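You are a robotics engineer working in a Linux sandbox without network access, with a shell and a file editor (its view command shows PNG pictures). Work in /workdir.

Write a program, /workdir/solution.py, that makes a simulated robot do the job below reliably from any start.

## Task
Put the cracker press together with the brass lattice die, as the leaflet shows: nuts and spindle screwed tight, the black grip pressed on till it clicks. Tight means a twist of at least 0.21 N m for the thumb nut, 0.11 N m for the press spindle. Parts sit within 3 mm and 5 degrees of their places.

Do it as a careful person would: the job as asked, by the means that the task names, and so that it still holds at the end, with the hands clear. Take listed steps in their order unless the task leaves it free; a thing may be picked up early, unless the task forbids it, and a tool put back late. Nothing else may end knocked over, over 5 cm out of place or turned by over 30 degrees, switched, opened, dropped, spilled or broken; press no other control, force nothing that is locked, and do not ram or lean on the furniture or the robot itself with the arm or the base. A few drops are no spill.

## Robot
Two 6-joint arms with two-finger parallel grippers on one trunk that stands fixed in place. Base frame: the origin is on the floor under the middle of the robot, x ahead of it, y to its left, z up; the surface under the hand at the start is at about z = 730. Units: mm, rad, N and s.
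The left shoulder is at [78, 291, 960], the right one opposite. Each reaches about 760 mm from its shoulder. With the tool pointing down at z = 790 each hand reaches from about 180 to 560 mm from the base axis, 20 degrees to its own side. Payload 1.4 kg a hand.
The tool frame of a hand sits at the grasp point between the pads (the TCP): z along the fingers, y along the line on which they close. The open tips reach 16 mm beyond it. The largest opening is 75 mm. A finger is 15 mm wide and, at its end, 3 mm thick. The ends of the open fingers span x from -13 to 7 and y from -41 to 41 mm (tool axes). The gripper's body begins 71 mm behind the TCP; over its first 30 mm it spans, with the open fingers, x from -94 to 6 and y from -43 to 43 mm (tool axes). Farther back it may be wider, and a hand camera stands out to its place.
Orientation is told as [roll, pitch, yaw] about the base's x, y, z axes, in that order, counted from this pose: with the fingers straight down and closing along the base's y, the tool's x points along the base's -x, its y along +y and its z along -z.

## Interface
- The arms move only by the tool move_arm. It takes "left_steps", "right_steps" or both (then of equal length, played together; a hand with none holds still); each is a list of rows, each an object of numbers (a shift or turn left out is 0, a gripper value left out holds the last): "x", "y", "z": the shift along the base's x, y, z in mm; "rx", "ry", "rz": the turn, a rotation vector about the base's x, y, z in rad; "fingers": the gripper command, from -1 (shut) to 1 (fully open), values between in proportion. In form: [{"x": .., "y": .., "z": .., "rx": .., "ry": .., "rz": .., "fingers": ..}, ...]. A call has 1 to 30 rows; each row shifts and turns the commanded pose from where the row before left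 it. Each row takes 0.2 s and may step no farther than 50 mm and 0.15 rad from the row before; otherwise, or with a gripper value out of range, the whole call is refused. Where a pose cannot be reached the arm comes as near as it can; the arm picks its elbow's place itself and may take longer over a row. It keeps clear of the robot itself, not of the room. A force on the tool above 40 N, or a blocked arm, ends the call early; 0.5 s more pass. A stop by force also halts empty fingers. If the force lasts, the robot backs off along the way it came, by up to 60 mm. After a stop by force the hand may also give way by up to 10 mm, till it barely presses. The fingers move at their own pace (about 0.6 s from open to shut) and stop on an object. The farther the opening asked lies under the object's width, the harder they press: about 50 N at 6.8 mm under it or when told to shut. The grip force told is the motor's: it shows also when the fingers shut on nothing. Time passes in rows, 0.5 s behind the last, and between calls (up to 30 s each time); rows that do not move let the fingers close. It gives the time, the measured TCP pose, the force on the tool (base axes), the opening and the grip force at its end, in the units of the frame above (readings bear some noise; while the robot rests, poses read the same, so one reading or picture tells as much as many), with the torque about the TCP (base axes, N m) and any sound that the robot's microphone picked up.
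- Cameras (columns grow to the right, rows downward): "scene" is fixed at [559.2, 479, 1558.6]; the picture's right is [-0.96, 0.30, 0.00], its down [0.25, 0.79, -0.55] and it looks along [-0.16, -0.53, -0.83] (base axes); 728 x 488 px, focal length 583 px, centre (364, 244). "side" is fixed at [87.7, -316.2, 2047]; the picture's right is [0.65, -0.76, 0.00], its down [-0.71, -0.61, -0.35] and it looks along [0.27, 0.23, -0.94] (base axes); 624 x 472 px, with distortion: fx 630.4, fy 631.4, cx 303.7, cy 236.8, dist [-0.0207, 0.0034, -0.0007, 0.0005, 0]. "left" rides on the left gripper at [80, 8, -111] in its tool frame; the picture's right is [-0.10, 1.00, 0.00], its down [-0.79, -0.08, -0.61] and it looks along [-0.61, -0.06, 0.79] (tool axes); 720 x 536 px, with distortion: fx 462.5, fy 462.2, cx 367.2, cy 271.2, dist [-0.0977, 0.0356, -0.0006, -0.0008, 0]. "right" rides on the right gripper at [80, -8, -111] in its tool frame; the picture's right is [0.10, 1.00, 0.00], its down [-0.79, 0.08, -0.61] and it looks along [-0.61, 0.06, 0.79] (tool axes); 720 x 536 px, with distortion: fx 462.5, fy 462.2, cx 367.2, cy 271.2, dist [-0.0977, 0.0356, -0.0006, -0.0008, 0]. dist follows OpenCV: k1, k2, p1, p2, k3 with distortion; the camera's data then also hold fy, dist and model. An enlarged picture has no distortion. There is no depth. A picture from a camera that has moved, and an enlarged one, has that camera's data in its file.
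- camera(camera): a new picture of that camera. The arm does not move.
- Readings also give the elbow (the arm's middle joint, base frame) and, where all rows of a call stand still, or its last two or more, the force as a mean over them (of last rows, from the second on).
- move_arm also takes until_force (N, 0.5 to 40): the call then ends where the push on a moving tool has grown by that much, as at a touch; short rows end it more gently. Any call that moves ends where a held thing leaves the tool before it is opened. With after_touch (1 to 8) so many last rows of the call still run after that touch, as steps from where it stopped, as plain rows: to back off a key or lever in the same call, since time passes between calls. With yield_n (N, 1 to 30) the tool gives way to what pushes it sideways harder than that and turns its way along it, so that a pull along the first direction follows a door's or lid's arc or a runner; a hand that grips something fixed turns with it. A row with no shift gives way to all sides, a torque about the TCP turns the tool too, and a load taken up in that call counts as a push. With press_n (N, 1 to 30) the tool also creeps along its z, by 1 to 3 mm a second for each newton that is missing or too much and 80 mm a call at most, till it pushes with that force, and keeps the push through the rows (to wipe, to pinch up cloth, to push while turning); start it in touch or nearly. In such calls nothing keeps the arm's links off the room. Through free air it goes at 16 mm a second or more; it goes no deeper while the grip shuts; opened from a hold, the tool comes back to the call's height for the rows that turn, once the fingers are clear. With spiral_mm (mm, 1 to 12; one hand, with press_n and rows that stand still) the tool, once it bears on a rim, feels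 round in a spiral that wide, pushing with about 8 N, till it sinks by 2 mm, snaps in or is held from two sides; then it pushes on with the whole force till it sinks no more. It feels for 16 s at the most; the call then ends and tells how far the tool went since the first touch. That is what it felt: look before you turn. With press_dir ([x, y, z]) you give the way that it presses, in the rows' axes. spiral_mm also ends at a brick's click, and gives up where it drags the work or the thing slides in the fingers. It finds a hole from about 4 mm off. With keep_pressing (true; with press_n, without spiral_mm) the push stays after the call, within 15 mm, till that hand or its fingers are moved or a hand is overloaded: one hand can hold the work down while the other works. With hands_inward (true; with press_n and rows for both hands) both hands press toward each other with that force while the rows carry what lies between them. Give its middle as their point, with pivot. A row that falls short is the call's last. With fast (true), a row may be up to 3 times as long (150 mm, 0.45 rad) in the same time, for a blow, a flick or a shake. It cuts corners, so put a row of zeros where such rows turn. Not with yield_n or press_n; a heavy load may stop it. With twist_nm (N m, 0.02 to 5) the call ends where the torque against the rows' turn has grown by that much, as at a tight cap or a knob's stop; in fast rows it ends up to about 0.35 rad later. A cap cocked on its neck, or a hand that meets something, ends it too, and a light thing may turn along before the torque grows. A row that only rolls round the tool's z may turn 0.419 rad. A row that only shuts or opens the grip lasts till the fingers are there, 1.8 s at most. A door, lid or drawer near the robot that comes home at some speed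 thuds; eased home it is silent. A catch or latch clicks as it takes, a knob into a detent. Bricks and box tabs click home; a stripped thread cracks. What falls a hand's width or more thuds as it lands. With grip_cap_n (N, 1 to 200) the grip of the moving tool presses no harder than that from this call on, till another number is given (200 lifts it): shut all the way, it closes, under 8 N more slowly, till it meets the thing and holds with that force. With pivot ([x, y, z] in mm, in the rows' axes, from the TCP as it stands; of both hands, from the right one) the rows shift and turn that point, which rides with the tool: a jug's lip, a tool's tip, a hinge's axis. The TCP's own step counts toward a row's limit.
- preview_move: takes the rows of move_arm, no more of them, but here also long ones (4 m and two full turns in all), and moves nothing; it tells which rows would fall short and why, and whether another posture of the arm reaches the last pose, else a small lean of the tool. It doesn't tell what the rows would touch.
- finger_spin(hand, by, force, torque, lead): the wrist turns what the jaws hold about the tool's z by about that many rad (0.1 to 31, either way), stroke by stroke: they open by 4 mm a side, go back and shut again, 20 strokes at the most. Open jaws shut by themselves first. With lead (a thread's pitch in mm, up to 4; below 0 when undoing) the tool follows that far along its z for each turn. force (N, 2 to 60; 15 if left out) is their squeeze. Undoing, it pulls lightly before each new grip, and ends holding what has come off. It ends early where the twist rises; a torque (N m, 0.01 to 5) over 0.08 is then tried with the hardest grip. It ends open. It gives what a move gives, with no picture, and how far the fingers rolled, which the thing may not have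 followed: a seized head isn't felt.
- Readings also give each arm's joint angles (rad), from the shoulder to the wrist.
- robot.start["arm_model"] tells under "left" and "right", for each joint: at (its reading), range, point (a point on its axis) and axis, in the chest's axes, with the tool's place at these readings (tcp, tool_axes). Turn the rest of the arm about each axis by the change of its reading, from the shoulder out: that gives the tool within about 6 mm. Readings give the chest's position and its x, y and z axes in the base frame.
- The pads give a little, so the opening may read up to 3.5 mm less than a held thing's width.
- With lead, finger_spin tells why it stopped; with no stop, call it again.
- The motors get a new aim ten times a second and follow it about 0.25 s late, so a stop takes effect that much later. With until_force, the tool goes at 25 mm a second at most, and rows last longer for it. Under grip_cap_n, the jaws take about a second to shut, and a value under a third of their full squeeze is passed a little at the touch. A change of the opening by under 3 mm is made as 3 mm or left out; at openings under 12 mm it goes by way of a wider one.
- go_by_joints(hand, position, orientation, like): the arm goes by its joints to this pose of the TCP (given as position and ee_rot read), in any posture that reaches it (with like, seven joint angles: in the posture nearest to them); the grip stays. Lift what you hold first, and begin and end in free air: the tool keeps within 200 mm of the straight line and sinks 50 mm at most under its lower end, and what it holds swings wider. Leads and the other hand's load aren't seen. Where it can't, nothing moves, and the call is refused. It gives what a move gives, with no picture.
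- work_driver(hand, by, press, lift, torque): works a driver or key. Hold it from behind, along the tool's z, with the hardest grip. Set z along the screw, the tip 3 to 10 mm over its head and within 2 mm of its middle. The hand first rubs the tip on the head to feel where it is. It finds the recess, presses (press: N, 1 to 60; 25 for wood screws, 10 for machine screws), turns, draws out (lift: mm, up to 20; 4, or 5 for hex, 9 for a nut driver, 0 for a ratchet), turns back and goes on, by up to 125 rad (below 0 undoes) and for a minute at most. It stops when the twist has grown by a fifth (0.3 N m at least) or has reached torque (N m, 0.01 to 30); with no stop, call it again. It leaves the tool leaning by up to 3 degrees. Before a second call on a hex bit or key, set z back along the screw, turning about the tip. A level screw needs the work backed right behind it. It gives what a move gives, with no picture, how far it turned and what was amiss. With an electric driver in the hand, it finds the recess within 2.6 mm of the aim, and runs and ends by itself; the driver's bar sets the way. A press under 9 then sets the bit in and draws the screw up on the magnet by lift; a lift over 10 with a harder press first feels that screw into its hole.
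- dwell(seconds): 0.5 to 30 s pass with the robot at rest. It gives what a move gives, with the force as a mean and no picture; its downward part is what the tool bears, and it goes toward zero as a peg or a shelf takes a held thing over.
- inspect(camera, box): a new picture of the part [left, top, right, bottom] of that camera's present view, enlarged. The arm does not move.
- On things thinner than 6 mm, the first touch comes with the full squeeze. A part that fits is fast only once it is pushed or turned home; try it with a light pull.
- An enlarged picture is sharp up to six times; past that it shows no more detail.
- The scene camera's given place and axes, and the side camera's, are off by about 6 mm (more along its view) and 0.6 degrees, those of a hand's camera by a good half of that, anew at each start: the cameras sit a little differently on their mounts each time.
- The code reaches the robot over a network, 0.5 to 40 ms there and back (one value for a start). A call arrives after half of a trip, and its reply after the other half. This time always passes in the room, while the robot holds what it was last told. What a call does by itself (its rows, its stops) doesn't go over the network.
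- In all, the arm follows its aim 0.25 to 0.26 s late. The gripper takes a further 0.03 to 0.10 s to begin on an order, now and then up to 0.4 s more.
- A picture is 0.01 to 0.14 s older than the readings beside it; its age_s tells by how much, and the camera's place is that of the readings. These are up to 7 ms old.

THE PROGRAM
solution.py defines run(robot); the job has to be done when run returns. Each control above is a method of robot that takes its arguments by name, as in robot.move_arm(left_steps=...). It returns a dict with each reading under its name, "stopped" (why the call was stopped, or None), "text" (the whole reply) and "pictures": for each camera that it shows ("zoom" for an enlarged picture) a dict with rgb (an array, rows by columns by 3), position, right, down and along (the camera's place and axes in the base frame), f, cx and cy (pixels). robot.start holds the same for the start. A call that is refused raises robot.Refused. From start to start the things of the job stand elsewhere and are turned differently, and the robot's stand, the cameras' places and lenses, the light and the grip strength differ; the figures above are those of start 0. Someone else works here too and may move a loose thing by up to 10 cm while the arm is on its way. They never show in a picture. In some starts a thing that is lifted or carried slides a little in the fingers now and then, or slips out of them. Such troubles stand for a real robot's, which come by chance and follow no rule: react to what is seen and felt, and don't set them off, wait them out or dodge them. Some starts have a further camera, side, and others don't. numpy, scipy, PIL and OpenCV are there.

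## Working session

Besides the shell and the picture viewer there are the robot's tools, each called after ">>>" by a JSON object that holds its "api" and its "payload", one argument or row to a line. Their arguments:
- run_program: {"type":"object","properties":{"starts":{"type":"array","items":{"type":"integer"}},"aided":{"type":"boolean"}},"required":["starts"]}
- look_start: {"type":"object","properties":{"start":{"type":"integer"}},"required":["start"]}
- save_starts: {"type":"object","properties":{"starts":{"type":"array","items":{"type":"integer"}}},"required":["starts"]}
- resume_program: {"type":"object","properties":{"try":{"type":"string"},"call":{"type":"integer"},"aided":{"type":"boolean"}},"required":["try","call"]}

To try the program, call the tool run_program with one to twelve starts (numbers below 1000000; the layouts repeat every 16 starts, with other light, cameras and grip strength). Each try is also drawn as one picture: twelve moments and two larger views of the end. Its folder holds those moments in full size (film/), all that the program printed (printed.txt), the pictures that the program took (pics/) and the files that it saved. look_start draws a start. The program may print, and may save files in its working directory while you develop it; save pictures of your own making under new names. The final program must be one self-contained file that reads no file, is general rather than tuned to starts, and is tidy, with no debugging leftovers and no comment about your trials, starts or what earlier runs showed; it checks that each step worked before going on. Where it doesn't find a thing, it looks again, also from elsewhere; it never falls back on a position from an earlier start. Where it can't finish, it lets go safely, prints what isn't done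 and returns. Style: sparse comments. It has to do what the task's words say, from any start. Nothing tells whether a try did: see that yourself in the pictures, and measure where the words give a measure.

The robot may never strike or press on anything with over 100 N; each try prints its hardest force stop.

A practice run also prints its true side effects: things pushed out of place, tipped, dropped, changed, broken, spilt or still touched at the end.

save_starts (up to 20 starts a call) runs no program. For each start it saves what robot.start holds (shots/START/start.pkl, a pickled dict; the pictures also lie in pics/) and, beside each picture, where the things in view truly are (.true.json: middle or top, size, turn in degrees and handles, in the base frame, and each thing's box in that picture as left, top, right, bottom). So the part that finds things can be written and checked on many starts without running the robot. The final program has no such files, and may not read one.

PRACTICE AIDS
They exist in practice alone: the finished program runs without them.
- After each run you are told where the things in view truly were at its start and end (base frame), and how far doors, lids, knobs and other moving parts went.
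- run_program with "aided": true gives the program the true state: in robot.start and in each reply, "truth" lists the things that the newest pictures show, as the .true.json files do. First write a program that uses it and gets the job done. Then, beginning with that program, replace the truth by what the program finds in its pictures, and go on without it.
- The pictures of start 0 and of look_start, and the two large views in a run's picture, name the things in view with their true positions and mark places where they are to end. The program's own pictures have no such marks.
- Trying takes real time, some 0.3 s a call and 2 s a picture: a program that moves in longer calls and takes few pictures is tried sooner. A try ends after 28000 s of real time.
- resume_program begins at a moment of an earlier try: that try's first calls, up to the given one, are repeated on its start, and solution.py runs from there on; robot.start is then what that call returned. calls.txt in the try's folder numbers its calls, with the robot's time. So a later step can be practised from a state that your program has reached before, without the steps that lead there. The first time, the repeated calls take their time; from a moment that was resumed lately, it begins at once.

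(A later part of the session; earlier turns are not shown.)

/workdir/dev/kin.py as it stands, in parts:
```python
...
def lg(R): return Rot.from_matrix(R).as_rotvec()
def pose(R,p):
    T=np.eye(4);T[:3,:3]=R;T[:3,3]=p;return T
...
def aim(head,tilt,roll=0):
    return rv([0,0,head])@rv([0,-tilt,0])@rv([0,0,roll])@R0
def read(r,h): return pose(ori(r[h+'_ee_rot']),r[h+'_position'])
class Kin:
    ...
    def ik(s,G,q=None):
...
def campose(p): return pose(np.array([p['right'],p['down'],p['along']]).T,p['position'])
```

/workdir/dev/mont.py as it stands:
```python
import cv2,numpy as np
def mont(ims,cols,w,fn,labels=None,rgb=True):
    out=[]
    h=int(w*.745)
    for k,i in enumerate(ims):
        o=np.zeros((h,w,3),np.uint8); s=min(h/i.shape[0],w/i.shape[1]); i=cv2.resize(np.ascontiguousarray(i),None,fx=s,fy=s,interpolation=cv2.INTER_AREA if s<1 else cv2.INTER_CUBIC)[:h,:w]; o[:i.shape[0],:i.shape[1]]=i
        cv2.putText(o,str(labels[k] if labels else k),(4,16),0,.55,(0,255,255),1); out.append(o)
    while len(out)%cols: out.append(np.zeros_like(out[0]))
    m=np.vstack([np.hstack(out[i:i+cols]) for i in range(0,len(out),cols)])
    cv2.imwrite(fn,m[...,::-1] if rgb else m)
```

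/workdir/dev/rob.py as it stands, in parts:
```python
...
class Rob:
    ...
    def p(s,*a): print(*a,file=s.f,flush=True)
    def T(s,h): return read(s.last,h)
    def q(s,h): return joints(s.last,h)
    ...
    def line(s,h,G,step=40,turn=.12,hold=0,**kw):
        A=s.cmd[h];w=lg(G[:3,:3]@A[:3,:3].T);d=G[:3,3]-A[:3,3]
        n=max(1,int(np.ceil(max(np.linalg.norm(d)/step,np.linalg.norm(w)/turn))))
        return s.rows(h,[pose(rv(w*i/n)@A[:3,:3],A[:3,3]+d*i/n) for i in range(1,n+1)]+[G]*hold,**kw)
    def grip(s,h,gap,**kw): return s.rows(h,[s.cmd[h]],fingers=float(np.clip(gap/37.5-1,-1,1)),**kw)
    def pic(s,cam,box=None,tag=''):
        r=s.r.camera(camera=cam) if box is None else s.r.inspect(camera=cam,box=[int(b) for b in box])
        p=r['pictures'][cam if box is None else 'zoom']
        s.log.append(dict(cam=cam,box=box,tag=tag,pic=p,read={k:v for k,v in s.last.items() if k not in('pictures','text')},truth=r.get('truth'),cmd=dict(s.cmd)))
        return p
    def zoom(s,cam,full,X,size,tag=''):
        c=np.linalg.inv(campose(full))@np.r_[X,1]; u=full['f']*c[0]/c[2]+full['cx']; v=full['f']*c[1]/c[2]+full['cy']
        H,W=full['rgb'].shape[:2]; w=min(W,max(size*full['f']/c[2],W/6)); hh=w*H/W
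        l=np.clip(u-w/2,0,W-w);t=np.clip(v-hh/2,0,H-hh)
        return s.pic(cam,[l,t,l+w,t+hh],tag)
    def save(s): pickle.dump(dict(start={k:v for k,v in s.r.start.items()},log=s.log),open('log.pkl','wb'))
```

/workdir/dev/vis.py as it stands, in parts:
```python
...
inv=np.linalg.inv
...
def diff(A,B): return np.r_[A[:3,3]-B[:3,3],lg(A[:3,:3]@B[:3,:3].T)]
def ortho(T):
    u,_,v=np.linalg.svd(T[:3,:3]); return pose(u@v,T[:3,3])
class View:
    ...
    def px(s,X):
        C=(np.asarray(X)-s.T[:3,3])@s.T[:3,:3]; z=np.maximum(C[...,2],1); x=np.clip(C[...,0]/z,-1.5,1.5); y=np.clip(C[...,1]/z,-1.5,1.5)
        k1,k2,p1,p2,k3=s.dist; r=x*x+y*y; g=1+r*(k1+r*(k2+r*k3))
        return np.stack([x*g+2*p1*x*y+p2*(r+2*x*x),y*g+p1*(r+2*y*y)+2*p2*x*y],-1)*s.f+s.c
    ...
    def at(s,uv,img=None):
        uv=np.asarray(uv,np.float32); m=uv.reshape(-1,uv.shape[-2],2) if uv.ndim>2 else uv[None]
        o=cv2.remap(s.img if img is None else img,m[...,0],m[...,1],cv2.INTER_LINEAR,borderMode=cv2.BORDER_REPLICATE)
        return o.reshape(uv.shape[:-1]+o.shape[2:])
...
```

```bash
cd /workdir; cat > solution.py <<'E'
import sys; sys.path.insert(0,'/workdir/dev')
from rob import *
def run(robot):
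    R=Rob(robot)
    for h,sy in(('right',-1),('left',1)):
        R.line(h,pose(aim(0,1.0),[380,-25+sy*330,1050]),hold=1)
        for g in(75,60,45,30,15,0,75):
            R.grip(h,g); R.pic(h,tag=g); R.p(h,g,R.last[h+'_finger_gap'])
    R.line('left',pose(aim(0,0),[250,480,1050]))
    for g,hd in((75,0),(75,1.57),(30,1.57),(30,0.0),(30,-1.2)):
        R.line('right',pose(aim(hd,0),[380,-130,1060]),hold=1); R.grip('right',g)
        for c in('scene','side'):
            R.zoom(c,robot.start['pictures'][c],[380,-130,1140],420,'ext')
    R.line('left',pose(aim(-1.3,.9),[330,230,1200]),hold=1)
    for g,hd in((75,0.27),(75,1.84),(30,1.84),(30,0.27),(0,-1.3)):
        R.line('right',pose(aim(hd,0),[380,-130,1060]),hold=1); R.grip('right',g)
        R.pic('left',tag='ext2')
    R.save()
E
```

```text
(no output)
```

>>> {"api": "run_program", "payload": {
  "starts": [8]
}}

```text
start 8: the program ran to its end; ended at 50 s after 67 calls; force stops 0; side effects: none; picture: runs/005_start8/film.png
truly, at the start (base frame, mm): lattice die middle [355.0, -20.0, 759.0], turned -107.0 degrees; sealing ring middle [338.0, 108.0, 746.0], turned 75.0 degrees; press barrel middle [463.0, 265.0, 782.0], turned -131.0 degrees; piston middle [469.0, 150.0, 767.0], turned -180.0 degrees; barrel collar middle [587.0, 231.0, 749.0], turned -160.0 degrees; press yoke middle [573.0, -28.0, 748.0], turned 87.0 degrees; thumb nut middle [531.0, -158.0, 749.0], turned -38.0 degrees; thumb nut middle [579.0, -208.0, 749.0], turned -176.0 degrees; press spindle middle [537.0, -262.0, 756.0], turned -59.0 degrees; hand grip middle [464.0, -290.0, 757.0], turned -45.0 degrees; press stand middle [485.0, -25.0, 847.0], turned -90.0 degrees; star die middle [350.0, 215.0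, 759.0], turned -90.0 degrees; plywood work board middle [570.0, -25.0, 747.0], turned -90.0 degrees
truly, at the end (base frame, mm): lattice die middle [355.0, -20.0, 759.0], turned -107.0 degrees; sealing ring middle [338.0, 108.0, 746.0], turned 75.0 degrees; press barrel middle [463.0, 265.0, 782.0], turned -131.0 degrees; piston middle [469.0, 150.0, 767.0], turned -180.0 degrees; barrel collar middle [587.0, 231.0, 749.0], turned -160.0 degrees; press yoke middle [573.0, -28.0, 748.0], turned 87.0 degrees; thumb nut middle [531.0, -158.0, 749.0], turned -38.0 degrees; thumb nut middle [579.0, -208.0, 749.0], turned -176.0 degrees; press spindle middle [537.0, -262.0, 756.0], turned -59.0 degrees; hand grip middle [464.0, -290.0, 757.0], turned -45.0 degrees; press stand middle [485.0, -25.0, 847.0], turned -90.0 degrees; star die middle [350.0, 215.0, 759.0], turned -90.0 degrees; plywood work board middle [570.0, -25.0, 747.0], turned -90.0 degrees; leaflet middle [734.0, -25.0, 875.0], turned -90.0 degrees
```

```bash
cd /workdir; d=$(ls -d runs/* | tail -1); cat $d/log.txt | tr '\n' ';'; python3 -c "
import sys,pickle; sys.path.insert(0,'dev')
from mont import *
L=pickle.load(open('$d/log.pkl','rb'))['log']
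g=lambda i:(255*(i/255.)**.55).astype(np.uint8)
mont([g(L[i]['pic']['rgb']) for i in(0,3,7,10)],2,720,'tmp/a.png')
mont([g(l['pic']['rgb']) for l in L[14:24:2]+L[24:]+L[15:18:2]],4,380,'tmp/b.png')
"
```

```text
right 75 75.0;right 60 60.0;right 45 45.1;right 30 29.9;right 15 15.0;right 0 0.0;right 75 75.0;left 75 75.0;left 60 60.0;left 45 45.1;left 30 29.9;left 15 15.0;left 0 0.0;left 75 75.0;
```

View /workdir/tmp/a.png

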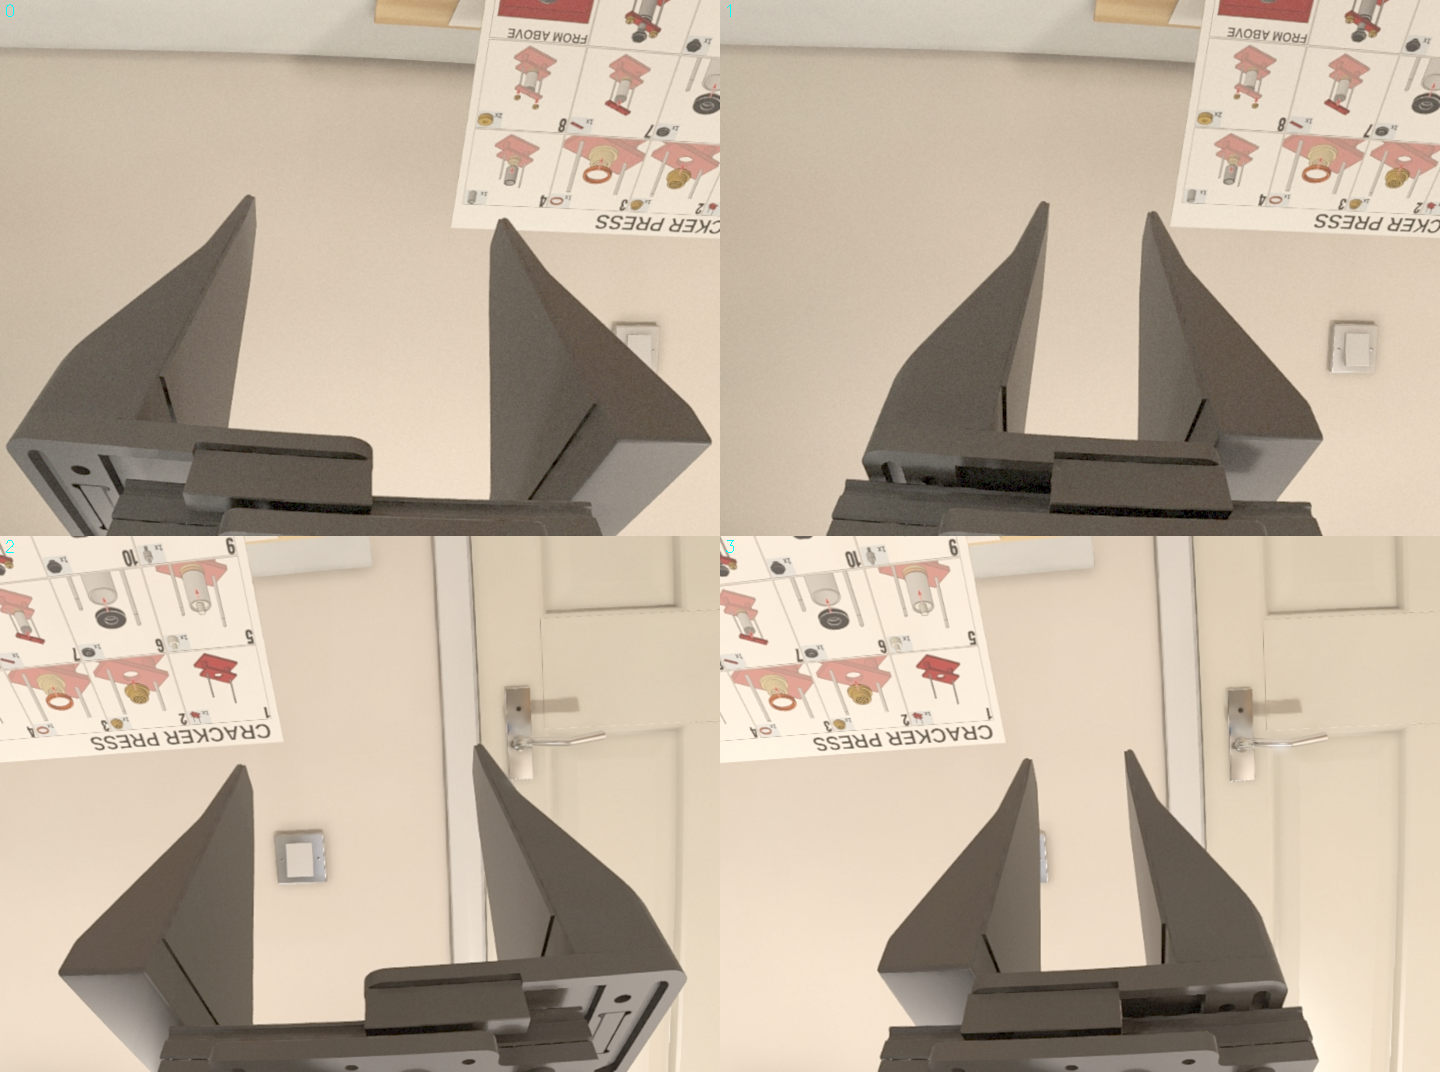

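View /workdir/tmp/b.png

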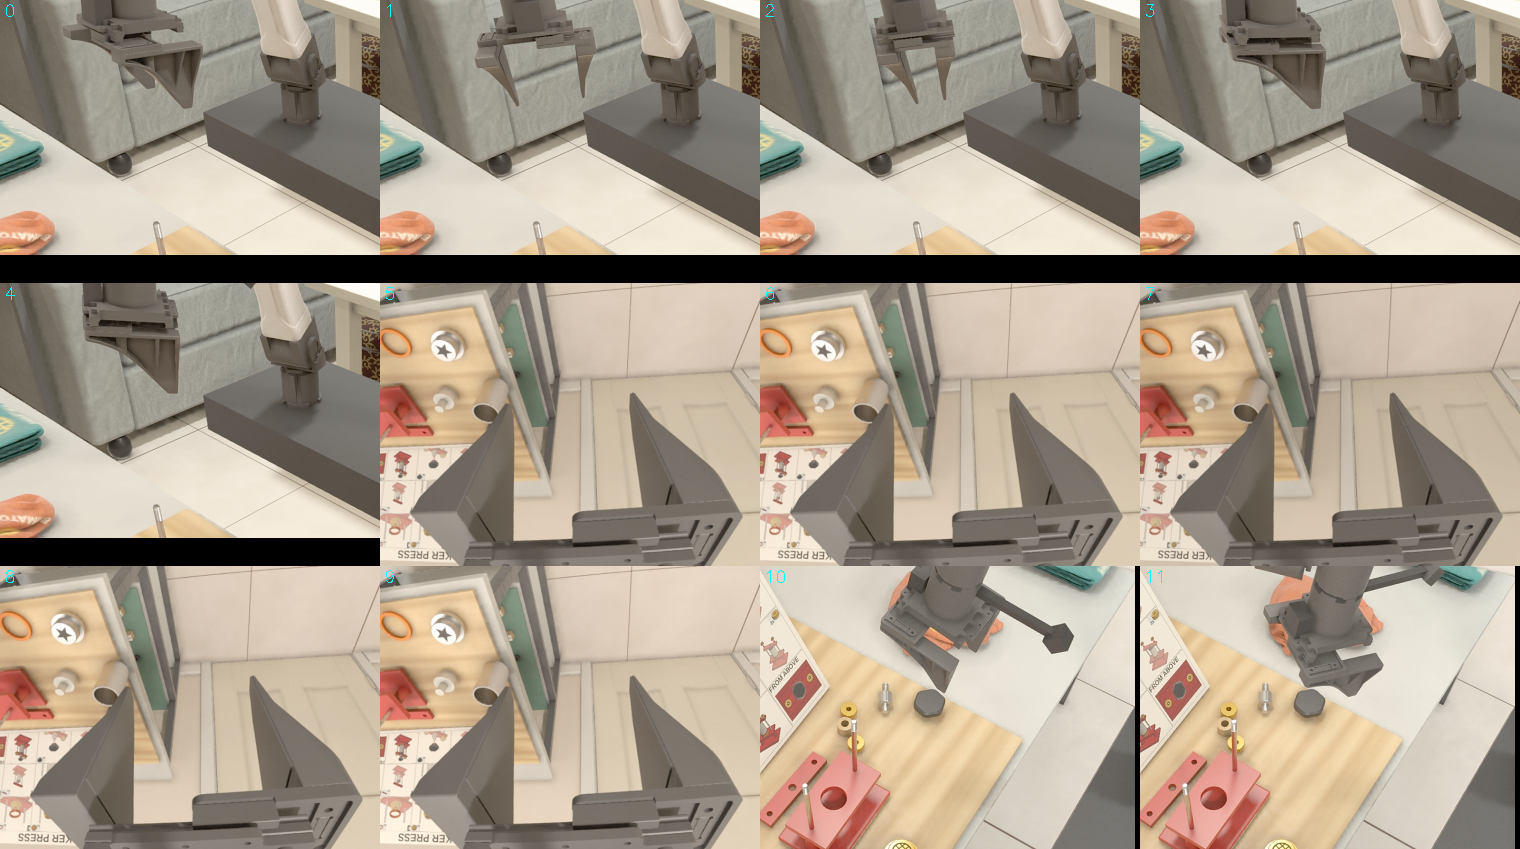

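```bash
cd /workdir; cat > tmp/t3.py <<'E'
import sys,copy; sys.path.insert(0,'dev')
from vis import *; from mont import *
np.set_printoptions(precision=1,suppress=True,linewidth=170)
D=pickle.load(open('runs/005_start8/log.pkl','rb'));L=D['log']
print(L[-1]['read']['left_position'],L[-1]['read']['left_ee_rot'],L[-1]['read']['left_joint angles'])
for h,a in(('right',0),('left',7)):
    vs=[View(l['pic'],ortho(inv(read(l['read'],h))@campose(l['pic']))) for l in L[a:a+5]]; gaps=np.array([75,60,45,30,15.])
    c=vs[0].T[:3,3]; print(h,c)
    for phi in np.r_[np.arange(28,34,.5),np.arange(34,60,2)]:
        d=np.array([-np.sin(np.radians(phi)),0,np.cos(np.radians(phi))]); s=np.arange(-.95,.95,.0002); B=[]
        for v in vs:
            u=v.px(c+100*(d+s[:,None]*[0,1,0])); I=v.at(u,v.rgb.astype(np.float32).min(2))
            dark=I<(np.percentile(I,90)+40)/2
            e=np.flatnonzero(np.diff(dark.astype(int))); runs=[(x,y) for x,y in zip(e[:-1],e[1:]) if dark[x+1]]
            runs=sorted(sorted(runs,key=lambda r:r[0]-r[1])[:2])
            B.append(s[np.ravel(runs)] if len(runs)==2 else np.full(4,np.nan))
        B=np.array(B); out=[]
        if np.isnan(B).sum()>4: continue
        ok=~np.isnan(B[:,0])
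        for j,sg in enumerate((-1,-1,1,1)):
            p=np.polyfit(sg*gaps[ok]/2,B[ok,j],1); rho=1/p[0]; out.append(c+rho*d+[0,p[1]*rho,0])
        print(phi,*out)
E
python3 tmp/t3.py
```

```text
[264.6, 456.7, 1051.7] [-0.012, -0.122, -0.033] [-0.606, 0.033, 0.0, 1.489, 1.527, 1.489, -0.635]
right [  80.5   -8.  -110.2]
28.0 [  91.5   20.4 -130.9] [  91.7   19.8 -131.2] [ 59.5 -11.6 -70.7] [ 59.2  -9.9 -70.1]
28.5 [ 539.3  794.6 -955.2] [ 379.2  490.1 -660.3] [ 53.7  -6.3 -60.8] [ 52.9  -3.6 -59.3]
29.0 [ 3060.9  5601.7 -5486.9] [ 1074.   1749.  -1902.4] [ 106.4  -33.6 -156.8] [ 106.4  -35.  -156.9]
29.5 [ 58.1 -10.5 -70.5] [ 57.6  -9.5 -69.6] [ 114.7  -10.5 -170.5] [ 114.7  -12.4 -170.7]
30.0 [ 46.3 -22.3 -50.9] [ 46.4 -18.7 -51. ] [11.   1.8 10.3] [11.7  5.9  9.1]
30.5 [10.3 -1.6  9.1] [ 7.   2.4 14.7] [ 9.3  2.  10.7] [11.8  6.1  6.6]
31.0 [10.1 -2.   7.1] [ 5.7  2.4 14.3] [ 7.6  2.1 11.2] [12.2  6.3  3.5]
31.5 [10.1 -2.4  4.7] [ 4.6  2.5 13.8] [ 6.2  2.1 11.2] [12.1  6.8  1.5]
32.0 [10.1 -2.8  2.5] [ 3.   2.5 14. ] [ 4.7  2.1 11.2] [12.1  7.2 -0.6]
32.5 [10.2 -3.2  0.3] [ 1.5  2.5 13.9] [ 3.1  2.1 11.4] [12.1  7.5 -2.7]
33.0 [10.2 -3.6 -1.8] [ 0.   2.5 13.8] [ 1.6  2.2 11.3] [12.   7.9 -4.7]
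33.5 [10.1 -3.9 -3.8] [-0.8  2.5 12.8] [ 0.8  2.1 10.3] [11.9  8.3 -6.5]
34.0 [10.1 -4.3 -5.7] [-2.   2.4 12.2] [-0.3  2.1  9.6] [12.1  8.5 -8.7]
36.0 [ 10.3  -5.8 -13.5] [-5.9  2.4  8.7] [-3.5  2.   5.4] [ 11.9  10.1 -15.7]
38.0 [ 10.4  -8.6 -20.4] [-9.6  2.3  5.1] [-7.   2.   1.8] [ 11.8  12.9 -22.2]
40.0 [ 10.5 -11.1 -26.7] [-13.3   2.2   1.6] [-10.2   2.   -2.1] [ 11.9  15.3 -28.4]
42.0 [ 10.4 -13.5 -32.3] [-16.9   2.   -2. ] [-14.    2.3  -5.2] [ 11.9  17.6 -34. ]
44.0 [ 10.4 -15.8 -37.5] [-20.1   1.8  -6. ] [-17.    2.5  -9.1] [ 11.9  19.8 -39.1]
46.0 [ 10.3 -17.8 -42.4] [-23.5   1.6  -9.7] [-20.4   2.7 -12.8] [ 12.4  21.5 -44.4]
48.0 [ 10.5 -19.6 -47.1] [-27.    1.3 -13.4] [-23.9   3.  -16.2] [ 11.7  23.7 -48.2]
50.0 [ 10.  -21.3 -51. ] [-30.3   1.1 -17.2] [-26.8   3.1 -20.1] [ 11.8  25.4 -52.5]
52.0 [  9.  -22.5 -54.3] [-33.7   0.8 -21. ] [-30.3   3.3 -23.6] [ 11.8  27.  -56.4]
54.0 [  8.8 -22.7 -58. ] [-37.6   0.5 -24.4] [-33.7   3.5 -27.2] [ 11.8  27.1 -60.2]
56.0 [  8.5 -22.9 -61.6] [-40.7   0.3 -28.4] [-36.9   3.7 -31. ] [ 11.8  27.  -63.8]
left [  80.     8.1 -109.6]
28.0 [ 124.7   20.3 -193.7] [ 130.6   14.2 -204.8] [ 322.2 -168.  -565.1] [ 290.4 -176.2 -505.2]
28.5 [-16186.8   4000.2  29850.1] [-5032.4  1352.3  9306.3] [ 1636.   -856.6 -2975.3] [ 3807.8 -2440.  -6975.4]
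29.0 [ 211.7   -8.6 -347.1] [ 208.3   -9.5 -341.1] [ 1012.3  -565.3 -1791.6] [  891.6  -518.2 -1573.8]
29.5 [-10782.3   2601.8  19089.4] [-7306.3  1864.2 12945.7] [ 5511.2 -2850.7 -9709.1] [ 23162.4 -12410.  -40907.5]
30.0 [-9788.4  2328.8 16983. ] [-7131.5  1790.2 12381.1] [  643.1  -262.4 -1084.9] [  633.1  -264.3 -1067.6]
30.5 [ 329.5  -34.4 -533.1] [ 328.8  -36.9 -532. ] [ 3478.7 -1815.2 -5879.5] [-822.   506.6 1421.7]
31.0 [ 151.9    2.1 -229.3] [ 148.6    0.  -223.7] [  635.   -491.  -1033.3] [  817.2  -678.3 -1336.5]
31.5 [ 1.5 -6.1 18.5] [-0.2 -2.7 21.2] [ 2.6 18.8 16.8] [ 3.6 22.4 15.1]
32.0 [ 1.5 -6.5 16. ] [-1.9 -2.7 21.4] [ 0.1 -2.3 18.2] [ 3.   1.5 13.7]
32.5 [ 1.5 -6.9 13.7] [-3.4 -2.7 21.3] [-1.2 -2.3 17.9] [ 3.   2.1 11.3]
33.0 [ 1.5 -7.3 11.3] [-5.1 -2.8 21.5] [-2.7 -2.3 17.8] [2.9 2.4 9.2]
33.5 [ 1.4 -7.8  9.1] [-6.8 -2.8 21.5] [-4.3 -2.3 17.8] [2.9 2.7 6.9]
34.0 [ 1.4 -8.1  6.9] [-8.2 -2.7 21.2] [-6.  -2.3 18. ] [2.9 3.1 4.8]
36.0 [ 1.4 -9.6 -1.4] [-12.6  -2.7  17.9] [-10.5  -2.2  15. ] [ 2.9  4.5 -3.4]
38.0 [  1.6 -11.5  -9.2] [-16.3  -2.7  13.6] [-14.2  -2.2  11. ] [  3.1   6.4 -11.1]
40.0 [ -3.3 -17.6 -10.3] [-47.7  -6.3  42.5] [-18.2  -2.1   7.4] [  3.    9.2 -17.8]
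42.0 [  1.7 -16.9 -22.6] [-28.9  -3.6  11.4] [-22.1  -2.    3.8] [  2.9  11.8 -23.9]
44.0 [  1.6 -19.3 -28.4] [-33.5  -4.    7.9] [-25.7  -1.8  -0.2] [  2.6  14.4 -29.5]
46.0 [  1.4 -21.7 -33.7] [-31.   -1.9  -2.4] [-29.5  -1.5  -3.8] [  2.7  16.5 -35. ]
48.0 [  1.5 -23.7 -38.9] [-34.7  -3.4  -6.4] [-35.1  -1.2  -6. ] [  2.6  18.6 -39.9]
50.0 [  1.6 -25.7 -43.8] [-38.3  -3.6 -10.3] [-36.4  -1.  -11.9] [  2.4  20.5 -44.5]
52.0 [  1.6 -27.5 -48.3] [-41.8  -3.8 -14.4] [-40.1  -0.8 -15.8] [  1.2  22.1 -48. ]
54.0 [  1.1 -28.2 -52.3] [-45.9  -4.2 -18.2] [-43.2  -0.6 -20.1] [  0.6  22.4 -51.9]
56.0 [  1.1 -28.2 -56.4] [-49.4  -4.4 -22.3] [-47.2  -0.3 -23.8] [ -0.   22.8 -55.6]
```

```bash
cd /workdir; cat > tmp/t4.py <<'E'
import sys,copy; sys.path.insert(0,'dev')
from vis import *; from mont import *
np.set_printoptions(precision=2,suppress=True,linewidth=170)
for h in('left','right'):
    A=[]
    for i in range(16):
        s=pickle.load(open(f'shots/{i}/start.pkl','rb')); T=ortho(inv(read(s,h))@campose(s['pictures'][h])); A.append(np.r_[T[:3,3],np.degrees(lg(T[:3,:3]))])
    print(h,np.mean(A,0),np.std(A,0))
    L=pickle.load(open('runs/004_start8/log.pkl','rb'))['log']
    A=[]
    for l in L:
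        if l['cam']==h: T=ortho(inv(read(l['read'],h))@campose(l['pic'])); A.append(np.r_[T[:3,3],np.degrees(lg(T[:3,:3]))])
    print(h,np.mean(A,0),np.std(A,0))
E
python3 tmp/t4.py; sed -i "s/vs=\[View(l\['pic'\],ortho(inv(read(l\['read'\],h))@campose(l\['pic'\]))) for/vs=[View(l['pic'],ortho(inv(read(L[a]['read'],h))@campose(L[a]['pic']))) for/; s/np.arange(28,34,.5),np.arange(34,60,2)/np.arange(30,34,.5),np.arange(34,60,4)/" tmp/t3.py; python3 tmp/t3.py
```

```text
left [  80.59    8.1  -110.53  -28.43  -31.41   91.77] [0.97 0.8  0.14 0.06 0.1  0.06]
left [  79.95    8.78 -110.23  -28.43  -31.34   91.6 ] [0.39 0.32 0.28 0.04 0.06 0.03]
right [  80.37   -7.73 -110.24  -30.53  -27.73   81.12] [0.6  0.42 0.33 0.05 0.07 0.05]
right [  80.32   -8.28 -110.12  -30.52  -27.56   81.04] [0.25 0.27 0.11 0.06 0.06 0.04]
[264.6, 456.7, 1051.7] [-0.012, -0.122, -0.033] [-0.606, 0.033, 0.0, 1.489, 1.527, 1.489, -0.635]
right [  80.5   -8.  -110.2]
30.0 [ 42.  -28.4 -43.4] [ 40.3 -27.1 -40.6] [ 55.5 -28.4 -66.8] [ 55.3 -26.7 -66.5]
30.5 [11.1 -1.   7.7] [ 8.2  2.9 12.7] [ 8.5  2.7 12.1] [10.9  6.8  8. ]
31.0 [11.1 -1.4  5.4] [ 6.8  2.9 12.5] [ 6.7  2.9 12.7] [11.5  6.9  4.7]
31.5 [11.2 -1.7  3. ] [ 5.5  3.  12.2] [ 5.1  3.  12.9] [11.4  7.3  2.7]
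32.0 [11.  -2.2  1. ] [ 4.1  3.  12.1] [ 3.6  2.9 12.9] [11.4  7.7  0.5]
32.5 [11.1 -2.5 -1.1] [ 2.6  3.  12.2] [ 1.9  3.1 13.3] [11.4  8.1 -1.6]
33.0 [11.1 -2.9 -3.2] [ 1.2  3.  12. ] [ 0.6  3.  13. ] [11.3  8.5 -3.5]
33.5 [11.  -3.3 -5.2] [ 0.3  3.  11. ] [-0.5  2.9 12.2] [11.2  8.9 -5.4]
34.0 [11.1 -3.6 -7.2] [-0.8  2.9 10.4] [-1.5  3.  11.4] [11.4  9.1 -7.7]
38.0 [ 11.4  -7.8 -21.7] [-8.3  2.8  3.5] [-8.2  2.9  3.4] [ 11.5  13.2 -21.8]
42.0 [ 11.3 -12.7 -33.3] [-15.5   2.6  -3.6] [-15.2   3.1  -3.9] [ 11.5  18.  -33.5]
46.0 [ 11.3 -17.  -43.3] [-22.    2.1 -11.1] [-21.8   3.5 -11.4] [ 12.3  21.7 -44.3]
50.0 [ 10.8 -20.6 -51.6] [-28.7   1.6 -18.5] [-28.3   3.9 -18.9] [ 11.4  25.7 -52.2]
54.0 [  9.4 -22.1 -58.5] [-35.9   1.1 -25.6] [-35.2   4.3 -26.1] [ 11.2  27.7 -59.8]
left [  80.     8.1 -109.6]
30.0 [-7131.5  1694.5 12381.1] [-5277.1  1325.8  9169.2] [ 280.6 -107.  -457. ] [ 278.9 -108.5 -454. ]
30.5 [ 332.1  -34.5 -537.6] [ 331.4  -37.1 -536.4] [ 3053.9 -1582.8 -5158.2] [-777.3  477.6 1345.8]
31.0 [-1417.2   784.3  2382.2] [-2019.3  1198.7  3384.3] [ 575.2 -439.5 -933.8] [  868.3  -722.3 -1421.6]
31.5 [ 50.1  21.2 -60.8] [ 49.9  22.7 -60.4] [ 339.5 -157.6 -533.1] [ 298.7 -147.8 -466.5]
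32.0 [ 2.4 -6.1 14.6] [-1.2 -2.5 20.3] [-0.4 -2.3 19.1] [ 2.6  1.4 14.3]
32.5 [ 2.3 -6.5 12.3] [-2.7 -2.5 20.2] [-1.7 -2.3 18.7] [ 2.7  2.  11.7]
33.0 [ 2.4 -6.9  9.8] [-4.3 -2.5 20.2] [-3.2 -2.4 18.5] [2.6 2.3 9.6]
33.5 [ 2.3 -7.3  7.8] [-6.  -2.5 20.3] [-4.8 -2.4 18.5] [2.6 2.6 7.3]
34.0 [ 2.3 -7.7  5.6] [-7.4 -2.4 20. ] [-6.5 -2.4 18.7] [2.6 3.  5.2]
38.0 [  2.4 -11.  -10.3] [-15.3  -2.4  12.4] [-14.8  -2.2  11.7] [  2.8   6.3 -10.7]
42.0 [  2.4 -16.4 -23.4] [-27.9  -3.4  10.2] [-22.7  -2.    4.4] [  2.6  11.8 -23.7]
46.0 [  2.1 -21.3 -34.4] [-29.9  -1.6  -3.5] [-30.3  -1.6  -3.1] [  2.5  16.5 -34.8]
50.0 [  2.2 -25.3 -44.3] [-37.2  -3.4 -11.3] [-37.1  -1.1 -11.3] [  2.2  20.5 -44.3]
54.0 [  1.8 -27.7 -52.8] [-44.7  -3.9 -19. ] [-44.1  -0.6 -19.5] [  0.6  22.3 -51.9]
```

```bash
cd /workdir; cat > solution.py <<'E'
import sys; sys.path.insert(0,'/workdir/dev')
from rob import *
def run(robot):
    R=Rob(robot)
    R.line('right',pose(aim(0,0.2),[360,-130,1000]),hold=1)
    G=pose(aim(-1.2,1.1),[330,160,1080]); print(R.k['left'].ik(G,R.q('left')))
    R.line('left',pose(aim(0,0.6),[350,400,1050]),hold=1)
    R.line('left',G,hold=1); print(R.T('left')[:3,3])
    for g,hd,t in((60,0.37,0.1),(60,1.9,.1),(60,-1.2,0.1),(60,0.37,1.3),(60,1.0,1.5),(10,1.57,1.5)):
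        G=pose(aim(hd,t),[370,-130,1000]); print(R.k['right'].ik(G,R.q('right')))
        R.line('right',G,hold=1); R.grip('right',g)
        f=R.pic('left',tag='ext2'); c=(G@[-30,0,-70,1])[:3]
        R.zoom('left',f,c,330)
        for cam in('scene','side'): R.zoom(cam,robot.start['pictures'][cam],c,380,'ext')
    R.save()
E
```

```text
(no output)
```

>>> {"api": "run_program", "payload": {
  "starts": [8]
}}

```text
start 8: the program ran to its end; ended at 30 s after 39 calls; force stops 0; side effects: none; picture: runs/006_start8/film.png
truly, at the start (base frame, mm): lattice die middle [355.0, -20.0, 759.0], turned -107.0 degrees; sealing ring middle [338.0, 108.0, 746.0], turned 75.0 degrees; press barrel middle [463.0, 265.0, 782.0], turned -131.0 degrees; piston middle [469.0, 150.0, 767.0], turned -180.0 degrees; barrel collar middle [587.0, 231.0, 749.0], turned -160.0 degrees; press yoke middle [573.0, -28.0, 748.0], turned 87.0 degrees; thumb nut middle [531.0, -158.0, 749.0], turned -38.0 degrees; thumb nut middle [579.0, -208.0, 749.0], turned -176.0 degrees; press spindle middle [537.0, -262.0, 756.0], turned -59.0 degrees; hand grip middle [464.0, -290.0, 757.0], turned -45.0 degrees; press stand middle [485.0, -25.0, 847.0], turned -90.0 degrees; star die middle [350.0, 215.0, 759.0], turned -90.0 degrees; plywood work board middle [570.0, -25.0, 747.0], turned -90.0 degrees
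truly, at the end (base frame, mm): lattice die middle [355.0, -20.0, 759.0], turned -107.0 degrees; sealing ring middle [338.0, 108.0, 746.0], turned 75.0 degrees; press barrel middle [463.0, 265.0, 782.0], turned -131.0 degrees; piston middle [469.0, 150.0, 767.0], turned -180.0 degrees; barrel collar middle [587.0, 231.0, 749.0], turned -160.0 degrees; press yoke middle [573.0, -28.0, 748.0], turned 87.0 degrees; thumb nut middle [531.0, -158.0, 749.0], turned -38.0 degrees; thumb nut middle [579.0, -208.0, 749.0], turned -176.0 degrees; press spindle middle [537.0, -262.0, 756.0], turned -59.0 degrees; hand grip middle [464.0, -290.0, 757.0], turned -45.0 degrees; press stand middle [485.0, -25.0, 847.0], turned -90.0 degrees; star die middle [350.0, 215.0, 759.0], turned -90.0 degrees; plywood work board middle [570.0, -25.0, 747.0], turned -90.0 degrees; leaflet middle [734.0, -25.0, 875.0], turned -90.0 degrees
(array([ 0.09, -0.36,  2.  ,  0.78,  0.65, -0.74]), np.float64(0.00013737065193940632))
[ 329.7  160.9 1081.3]
(array([0.49, 0.41, 1.24, 1.39, 1.58, 0.12]), np.float64(0.00038956949042283573))
(array([ 0.58,  0.34,  1.33,  1.44,  1.47, -1.32]), np.float64(0.002572242766782057))
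(array([0.42, 0.31, 1.37, 1.47, 1.67, 1.63]), np.float64(0.002807512777125078))
(array([ 0.6 , -0.47,  2.64, -0.32,  1.79,  0.06]), np.float64(0.0003612216640374987))
(array([ 0.15, -0.27,  2.73, -0.77,  0.72, -0.08]), np.float64(0.013351564776478704))
(array([ 0.02,  0.13,  2.08,  0.61,  0.07, -1.24]), np.float64(0.016703919941274317))
```

```bash
cd /workdir; d=$(ls -d runs/* | tail -1); cat $d/log.txt | tr '\n' ';'; python3 -c "
import sys,pickle; sys.path.insert(0,'dev')
from mont import *
L=pickle.load(open('$d/log.pkl','rb'))['log']
g=lambda i:(255*(i/255.)**.5).astype(np.uint8)
mont([g(l['pic']['rgb']) for l in L[1::4]]+[g(L[i]['pic']['rgb']) for i in (14,18,19)],3,500,'tmp/b.png')
"
```

```text
(no output)
```

View /workdir/tmp/b.png

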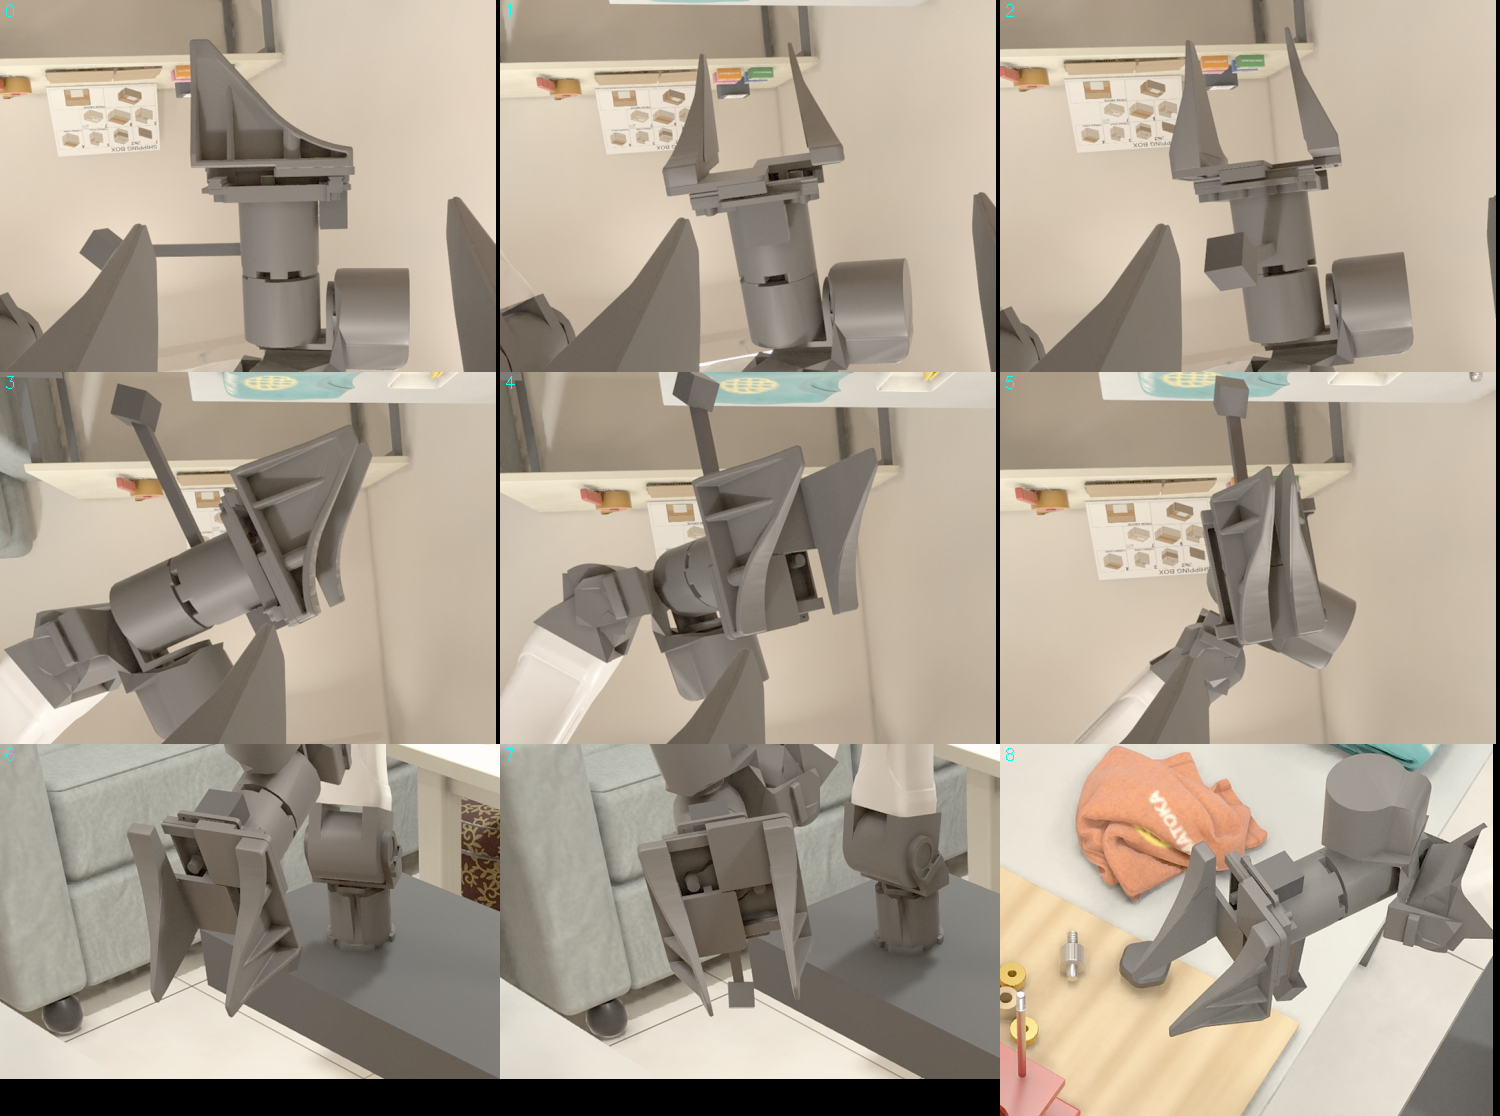

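```bash
cd /workdir; cat > solution.py <<'E'
import sys; sys.path.insert(0,'/workdir/dev')
from rob import *
def run(robot):
    R=Rob(robot); h='right'
    G=pose(aim(0.2,0.6),[390,-60,900])
    R.line(h,pose(aim(0.2,0.6),[330,-60,1000]));R.line(h,G)
    def sh(tag): 
        T=R.T(h); R.p(tag,R.cmd[h][:3,3]-G[:3,3],T[:3,3]-G[:3,3],np.degrees(lg(T[:3,:3]@G[:3,:3].T)),R.last[h+'_wrist_force'],R.last[h+'_torque'])
    sh('arr')
    for i in range(3): R.line(h,G); sh('hold')
    R.last=robot.dwell(seconds=3); sh('dwell')
    for ax in range(3):
        for d in(.5,1,1.5,2,3,2,1,0,-1,0):
            H=G.copy();H[ax,3]+=d; R.line(h,H); sh('xyz'[ax]); R.pic(h,[180,30,540,298],tag='small')
    for i in range(6):
        H=G.copy();H[:3,3]+=np.random.default_rng(i).normal(size=3)*15; R.line(h,H); R.line(h,G,step=4); sh('back'); R.pic(h,[180,30,540,298],tag='small')
        R.line(h,G,hold=5); sh('  h6')
    R.save()
E
```

```text
(no output)
```

>>> {"api": "run_program", "payload": {
  "starts": [8]
}}

```text
start 8: the program ran to its end; ended at 56 s after 90 calls; force stops 0; side effects: none; picture: runs/007_start8/film.png
truly, at the start (base frame, mm): lattice die middle [355.0, -20.0, 759.0], turned -107.0 degrees; sealing ring middle [338.0, 108.0, 746.0], turned 75.0 degrees; press barrel middle [463.0, 265.0, 782.0], turned -131.0 degrees; piston middle [469.0, 150.0, 767.0], turned -180.0 degrees; barrel collar middle [587.0, 231.0, 749.0], turned -160.0 degrees; press yoke middle [573.0, -28.0, 748.0], turned 87.0 degrees; thumb nut middle [531.0, -158.0, 749.0], turned -38.0 degrees; thumb nut middle [579.0, -208.0, 749.0], turned -176.0 degrees; press spindle middle [537.0, -262.0, 756.0], turned -59.0 degrees; hand grip middle [464.0, -290.0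, 757.0], turned -45.0 degrees; press stand middle [485.0, -25.0, 847.0], turned -90.0 degrees; star die middle [350.0, 215.0, 759.0], turned -90.0 degrees; plywood work board middle [570.0, -25.0, 747.0], turned -90.0 degrees
truly, at the end (base frame, mm): lattice die middle [355.0, -20.0, 759.0], turned -107.0 degrees; sealing ring middle [338.0, 108.0, 746.0], turned 75.0 degrees; press barrel middle [463.0, 265.0, 782.0], turned -131.0 degrees; piston middle [469.0, 150.0, 767.0], turned -180.0 degrees; barrel collar middle [587.0, 231.0, 749.0], turned -160.0 degrees; press yoke middle [573.0, -28.0, 748.0], turned 87.0 degrees; thumb nut middle [531.0, -158.0, 749.0], turned -38.0 degrees; thumb nut middle [579.0, -208.0, 749.0], turned -176.0 degrees; press spindle middle [537.0, -262.0, 756.0], turned -59.0 degrees; hand grip middle [464.0, -290.0, 757.0], turned -45.0 degrees; press stand middle [485.0, -25.0, 847.0], turned -90.0 degrees; plywood work board middle [570.0, -25.0, 747.0], turned -90.0 degrees; star die middle [350.0, 215.0, 759.0], turned -90.0 degrees; leaflet middle [734.0, -25.0, 875.0], turned -90.0 degrees
```

```bash
cd /workdir; d=$(ls -d runs/* | tail -1); cat $d/log.txt
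```

```text
arr [0. 0. 0.] [2.7 2.5 1.7] [ 0.4  -0.33 -0.06] [-2.8, -1.5, 1.3] [-0.09, 0.07, -0.05]
hold [0. 0. 0.] [2.5 2.5 1.8] [ 0.31 -0.35 -0.18] [-0.9, 0.5, 1.1] [-0.02, 0.01, -0.06]
hold [0. 0. 0.] [2.5 2.4 1.8] [ 0.31 -0.35 -0.18] [-1.0, -0.4, 0.3] [-0.01, 0.02, -0.01]
hold [0. 0. 0.] [2.5 2.4 1.7] [ 0.31 -0.35 -0.18] [-0.6, -0.3, 0.6] [-0.01, -0.02, -0.04]
dwell [0. 0. 0.] [2.5 2.3 1.6] [ 0.3  -0.29 -0.18] [0.2, 0.6, 0.4] [-0.02, 0.0, -0.01]
x [0.5 0.  0. ] [2.5 2.3 1.6] [ 0.3  -0.29 -0.18] [-0.8, 0.5, 0.4] [-0.02, 0.02, -0.07]
x [1. 0. 0.] [2.5 1.7 1.6] [ 0.3  -0.29 -0.12] [-0.2, 1.1, 1.1] [0.03, 0.0, -0.02]
x [1.5 0.  0. ] [2.4 1.7 1.5] [ 0.3  -0.29 -0.12] [0.3, 0.6, 0.1] [-0.03, -0.01, -0.06]
x [2. 0. 0.] [2.6 1.5 1.4] [ 0.3  -0.29 -0.12] [0.2, 0.4, 1.1] [-0.02, -0.02, -0.03]
x [3. 0. 0.] [2.6 1.3 0.9] [ 0.18 -0.2  -0.19] [-1.3, 0.5, 0.0] [-0.02, 0.02, -0.05]
x [2. 0. 0.] [2.6 1.3 0.9] [ 0.18 -0.2  -0.19] [-1.0, 0.2, 0.2] [0.0, 0.03, -0.03]
x [1. 0. 0.] [2.3 1.4 0.7] [ 0.18 -0.2  -0.19] [-0.8, 0.7, 0.2] [-0.01, 0.02, -0.03]
x [0. 0. 0.] [ 1.3  1.  -0.4] [ 0.1  -0.04 -0.11] [0.8, 1.2, 0.7] [-0.03, 0.0, -0.04]
x [-1.  0.  0.] [ 0.1  0.3 -1. ] [-0.01  0.06 -0.06] [0.8, 2.1, 0.1] [0.02, -0.03, -0.03]
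x [0. 0. 0.] [ 0.4 -0.2 -1.3] [-0.01  0.06 -0.06] [0.0, 0.3, 0.1] [-0.03, -0.02, -0.02]
y [0.  0.5 0. ] [ 0.4 -0.2 -1.3] [-0.01  0.06 -0.17] [0.7, 1.2, -0.9] [-0.03, -0.02, -0.02]
y [0. 1. 0.] [ 0.3  0.1 -1.3] [-0.01  0.06 -0.06] [0.2, -0.3, -0.7] [0.0, -0.04, -0.01]
y [0.  1.5 0. ] [ 0.3  0.1 -1.3] [-0.01  0.06 -0.06] [-0.4, -0.8, 0.5] [-0.01, -0.03, -0.05]
y [0. 2. 0.] [ 0.3  0.1 -1.3] [-0.01  0.06 -0.06] [0.3, 0.0, 0.0] [-0.01, -0.02, -0.03]
y [0. 3. 0.] [-0.2  1.2 -1.1] [-0.01  0.06  0.06] [-3.4, -4.0, -0.8] [0.06, -0.09, 0.02]
y [0. 2. 0.] [ 0.6  1.4 -0.2] [0.09 0.02 0.01] [-0.7, 0.3, 0.0] [0.01, 0.0, 0.02]
y [0. 1. 0.] [ 0.6  1.4 -0.3] [0.09 0.02 0.01] [-0.3, 0.3, 0.0] [-0.03, -0.01, 0.01]
y [0. 0. 0.] [ 0.7  0.2 -1. ] [ 0.08  0.07 -0.11] [0.7, 0.4, 0.8] [-0.04, -0.02, -0.01]
y [ 0. -1.  0.] [-0.1 -1.  -1.7] [-0.03  0.17 -0.06] [1.9, 1.9, 0.1] [0.02, 0.02, -0.03]
y [0. 0. 0.] [-0.4 -0.4 -1.8] [-0.03  0.17 -0.06] [-1.4, -1.7, 0.0] [0.0, -0.02, -0.01]
z [0.  0.  0.5] [-0.6 -0.2 -1.7] [-0.03  0.17  0.  ] [0.2, 1.1, -0.2] [-0.03, 0.01, -0.02]
z [0. 0. 1.] [-0.2 -0.8 -1.8] [-0.03  0.17 -0.06] [-0.9, 0.3, -0.8] [0.02, -0.02, -0.03]
z [0.  0.  1.5] [-0.6 -0.1 -1.5] [-0.03  0.17  0.  ] [0.1, -0.7, -0.2] [0.01, -0.03, 0.01]
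z [0. 0. 2.] [-0.8 -0.5 -1.5] [-0.14  0.21 -0.01] [0.4, 0.0, -0.9] [-0.02, -0.03, -0.03]
z [0. 0. 3.] [-0.8 -0.5 -1.6] [-0.14  0.21 -0.01] [0.3, 0.6, -0.7] [-0.01, 0.0, 0.03]
z [0. 0. 2.] [-0.7 -0.4 -1.7] [-0.14  0.21 -0.01] [-0.4, -1.0, -0.4] [0.01, -0.01, 0.01]
z [0. 0. 1.] [-0.7 -0.5 -1.6] [-0.14  0.21 -0.01] [-0.1, -0.9, -0.3] [-0.03, 0.01, -0.03]
z [0. 0. 0.] [-0.7 -0.4 -1.6] [-0.03  0.17  0.06] [-0.5, 0.3, -0.2] [-0.04, 0.01, -0.03]
z [ 0.  0. -1.] [-0.7 -0.4 -1.6] [-0.03  0.17  0.06] [0.2, -0.1, 0.1] [-0.04, 0.03, -0.02]
z [0. 0. 0.] [-0.7 -0.4 -1.6] [-0.03  0.17  0.06] [0.3, 0.5, -0.3] [-0.05, -0.03, -0.02]
back [0. 0. 0.] [ 1.5 -0.8  1.8] [ 0.23 -0.19 -0.04] [1.7, 1.8, 1.5] [-0.05, 0.01, 0.0]
  h6 [0. 0. 0.] [ 1.1 -0.4  1.6] [ 0.16 -0.08  0.04] [0.6, 0.3, 0.3] [-0.02, -0.01, 0.03]
back [0. 0. 0.] [-0.2  1.  -1.8] [-0.06  0.28 -0.06] [1.4, 1.7, 0.0] [0.02, 0.05, -0.03]
  h6 [0. 0. 0.] [-0.3  0.9 -1.9] [-0.06  0.28 -0.06] [1.0, 2.0, 0.0] [-0.01, 0.01, 0.0]
back [0. 0. 0.] [ 0.1 -0.9 -1.9] [0.04 0.3  0.24] [0.1, -0.5, -1.0] [-0.05, -0.02, 0.04]
  h6 [0. 0. 0.] [ 0.1 -0.9 -1.9] [0.04 0.3  0.24] [0.1, -1.4, -0.1] [0.03, 0.02, 0.06]
back [0. 0. 0.] [ 1.2 -0.6 -0.2] [0.27 0.11 0.14] [2.2, 0.8, 0.0] [0.0, 0.04, 0.05]
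  h6 [0. 0. 0.] [ 1.2 -0.7 -0.3] [0.27 0.11 0.25] [1.3, 0.4, -0.5] [-0.02, -0.01, 0.03]
back [0. 0. 0.] [ 0.9 -0.1  2.8] [ 0.44 -0.03  0.06] [-0.1, 1.1, 2.0] [-0.05, 0.07, -0.07]
  h6 [0. 0. 0.] [ 0.8 -0.1  2.9] [ 0.37 -0.16 -0.  ] [-0.8, -0.4, 0.5] [0.03, 0.02, -0.04]
back [0. 0. 0.] [-0.3 -2.5  0.2] [0.23 0.05 0.1 ] [-3.1, -4.1, -2.0] [0.03, -0.03, 0.09]
  h6 [0. 0. 0.] [-0.2 -2.4  0.5] [0.23 0.05 0.1 ] [-1.3, -1.7, -0.4] [0.0, 0.02, 0.06]
```

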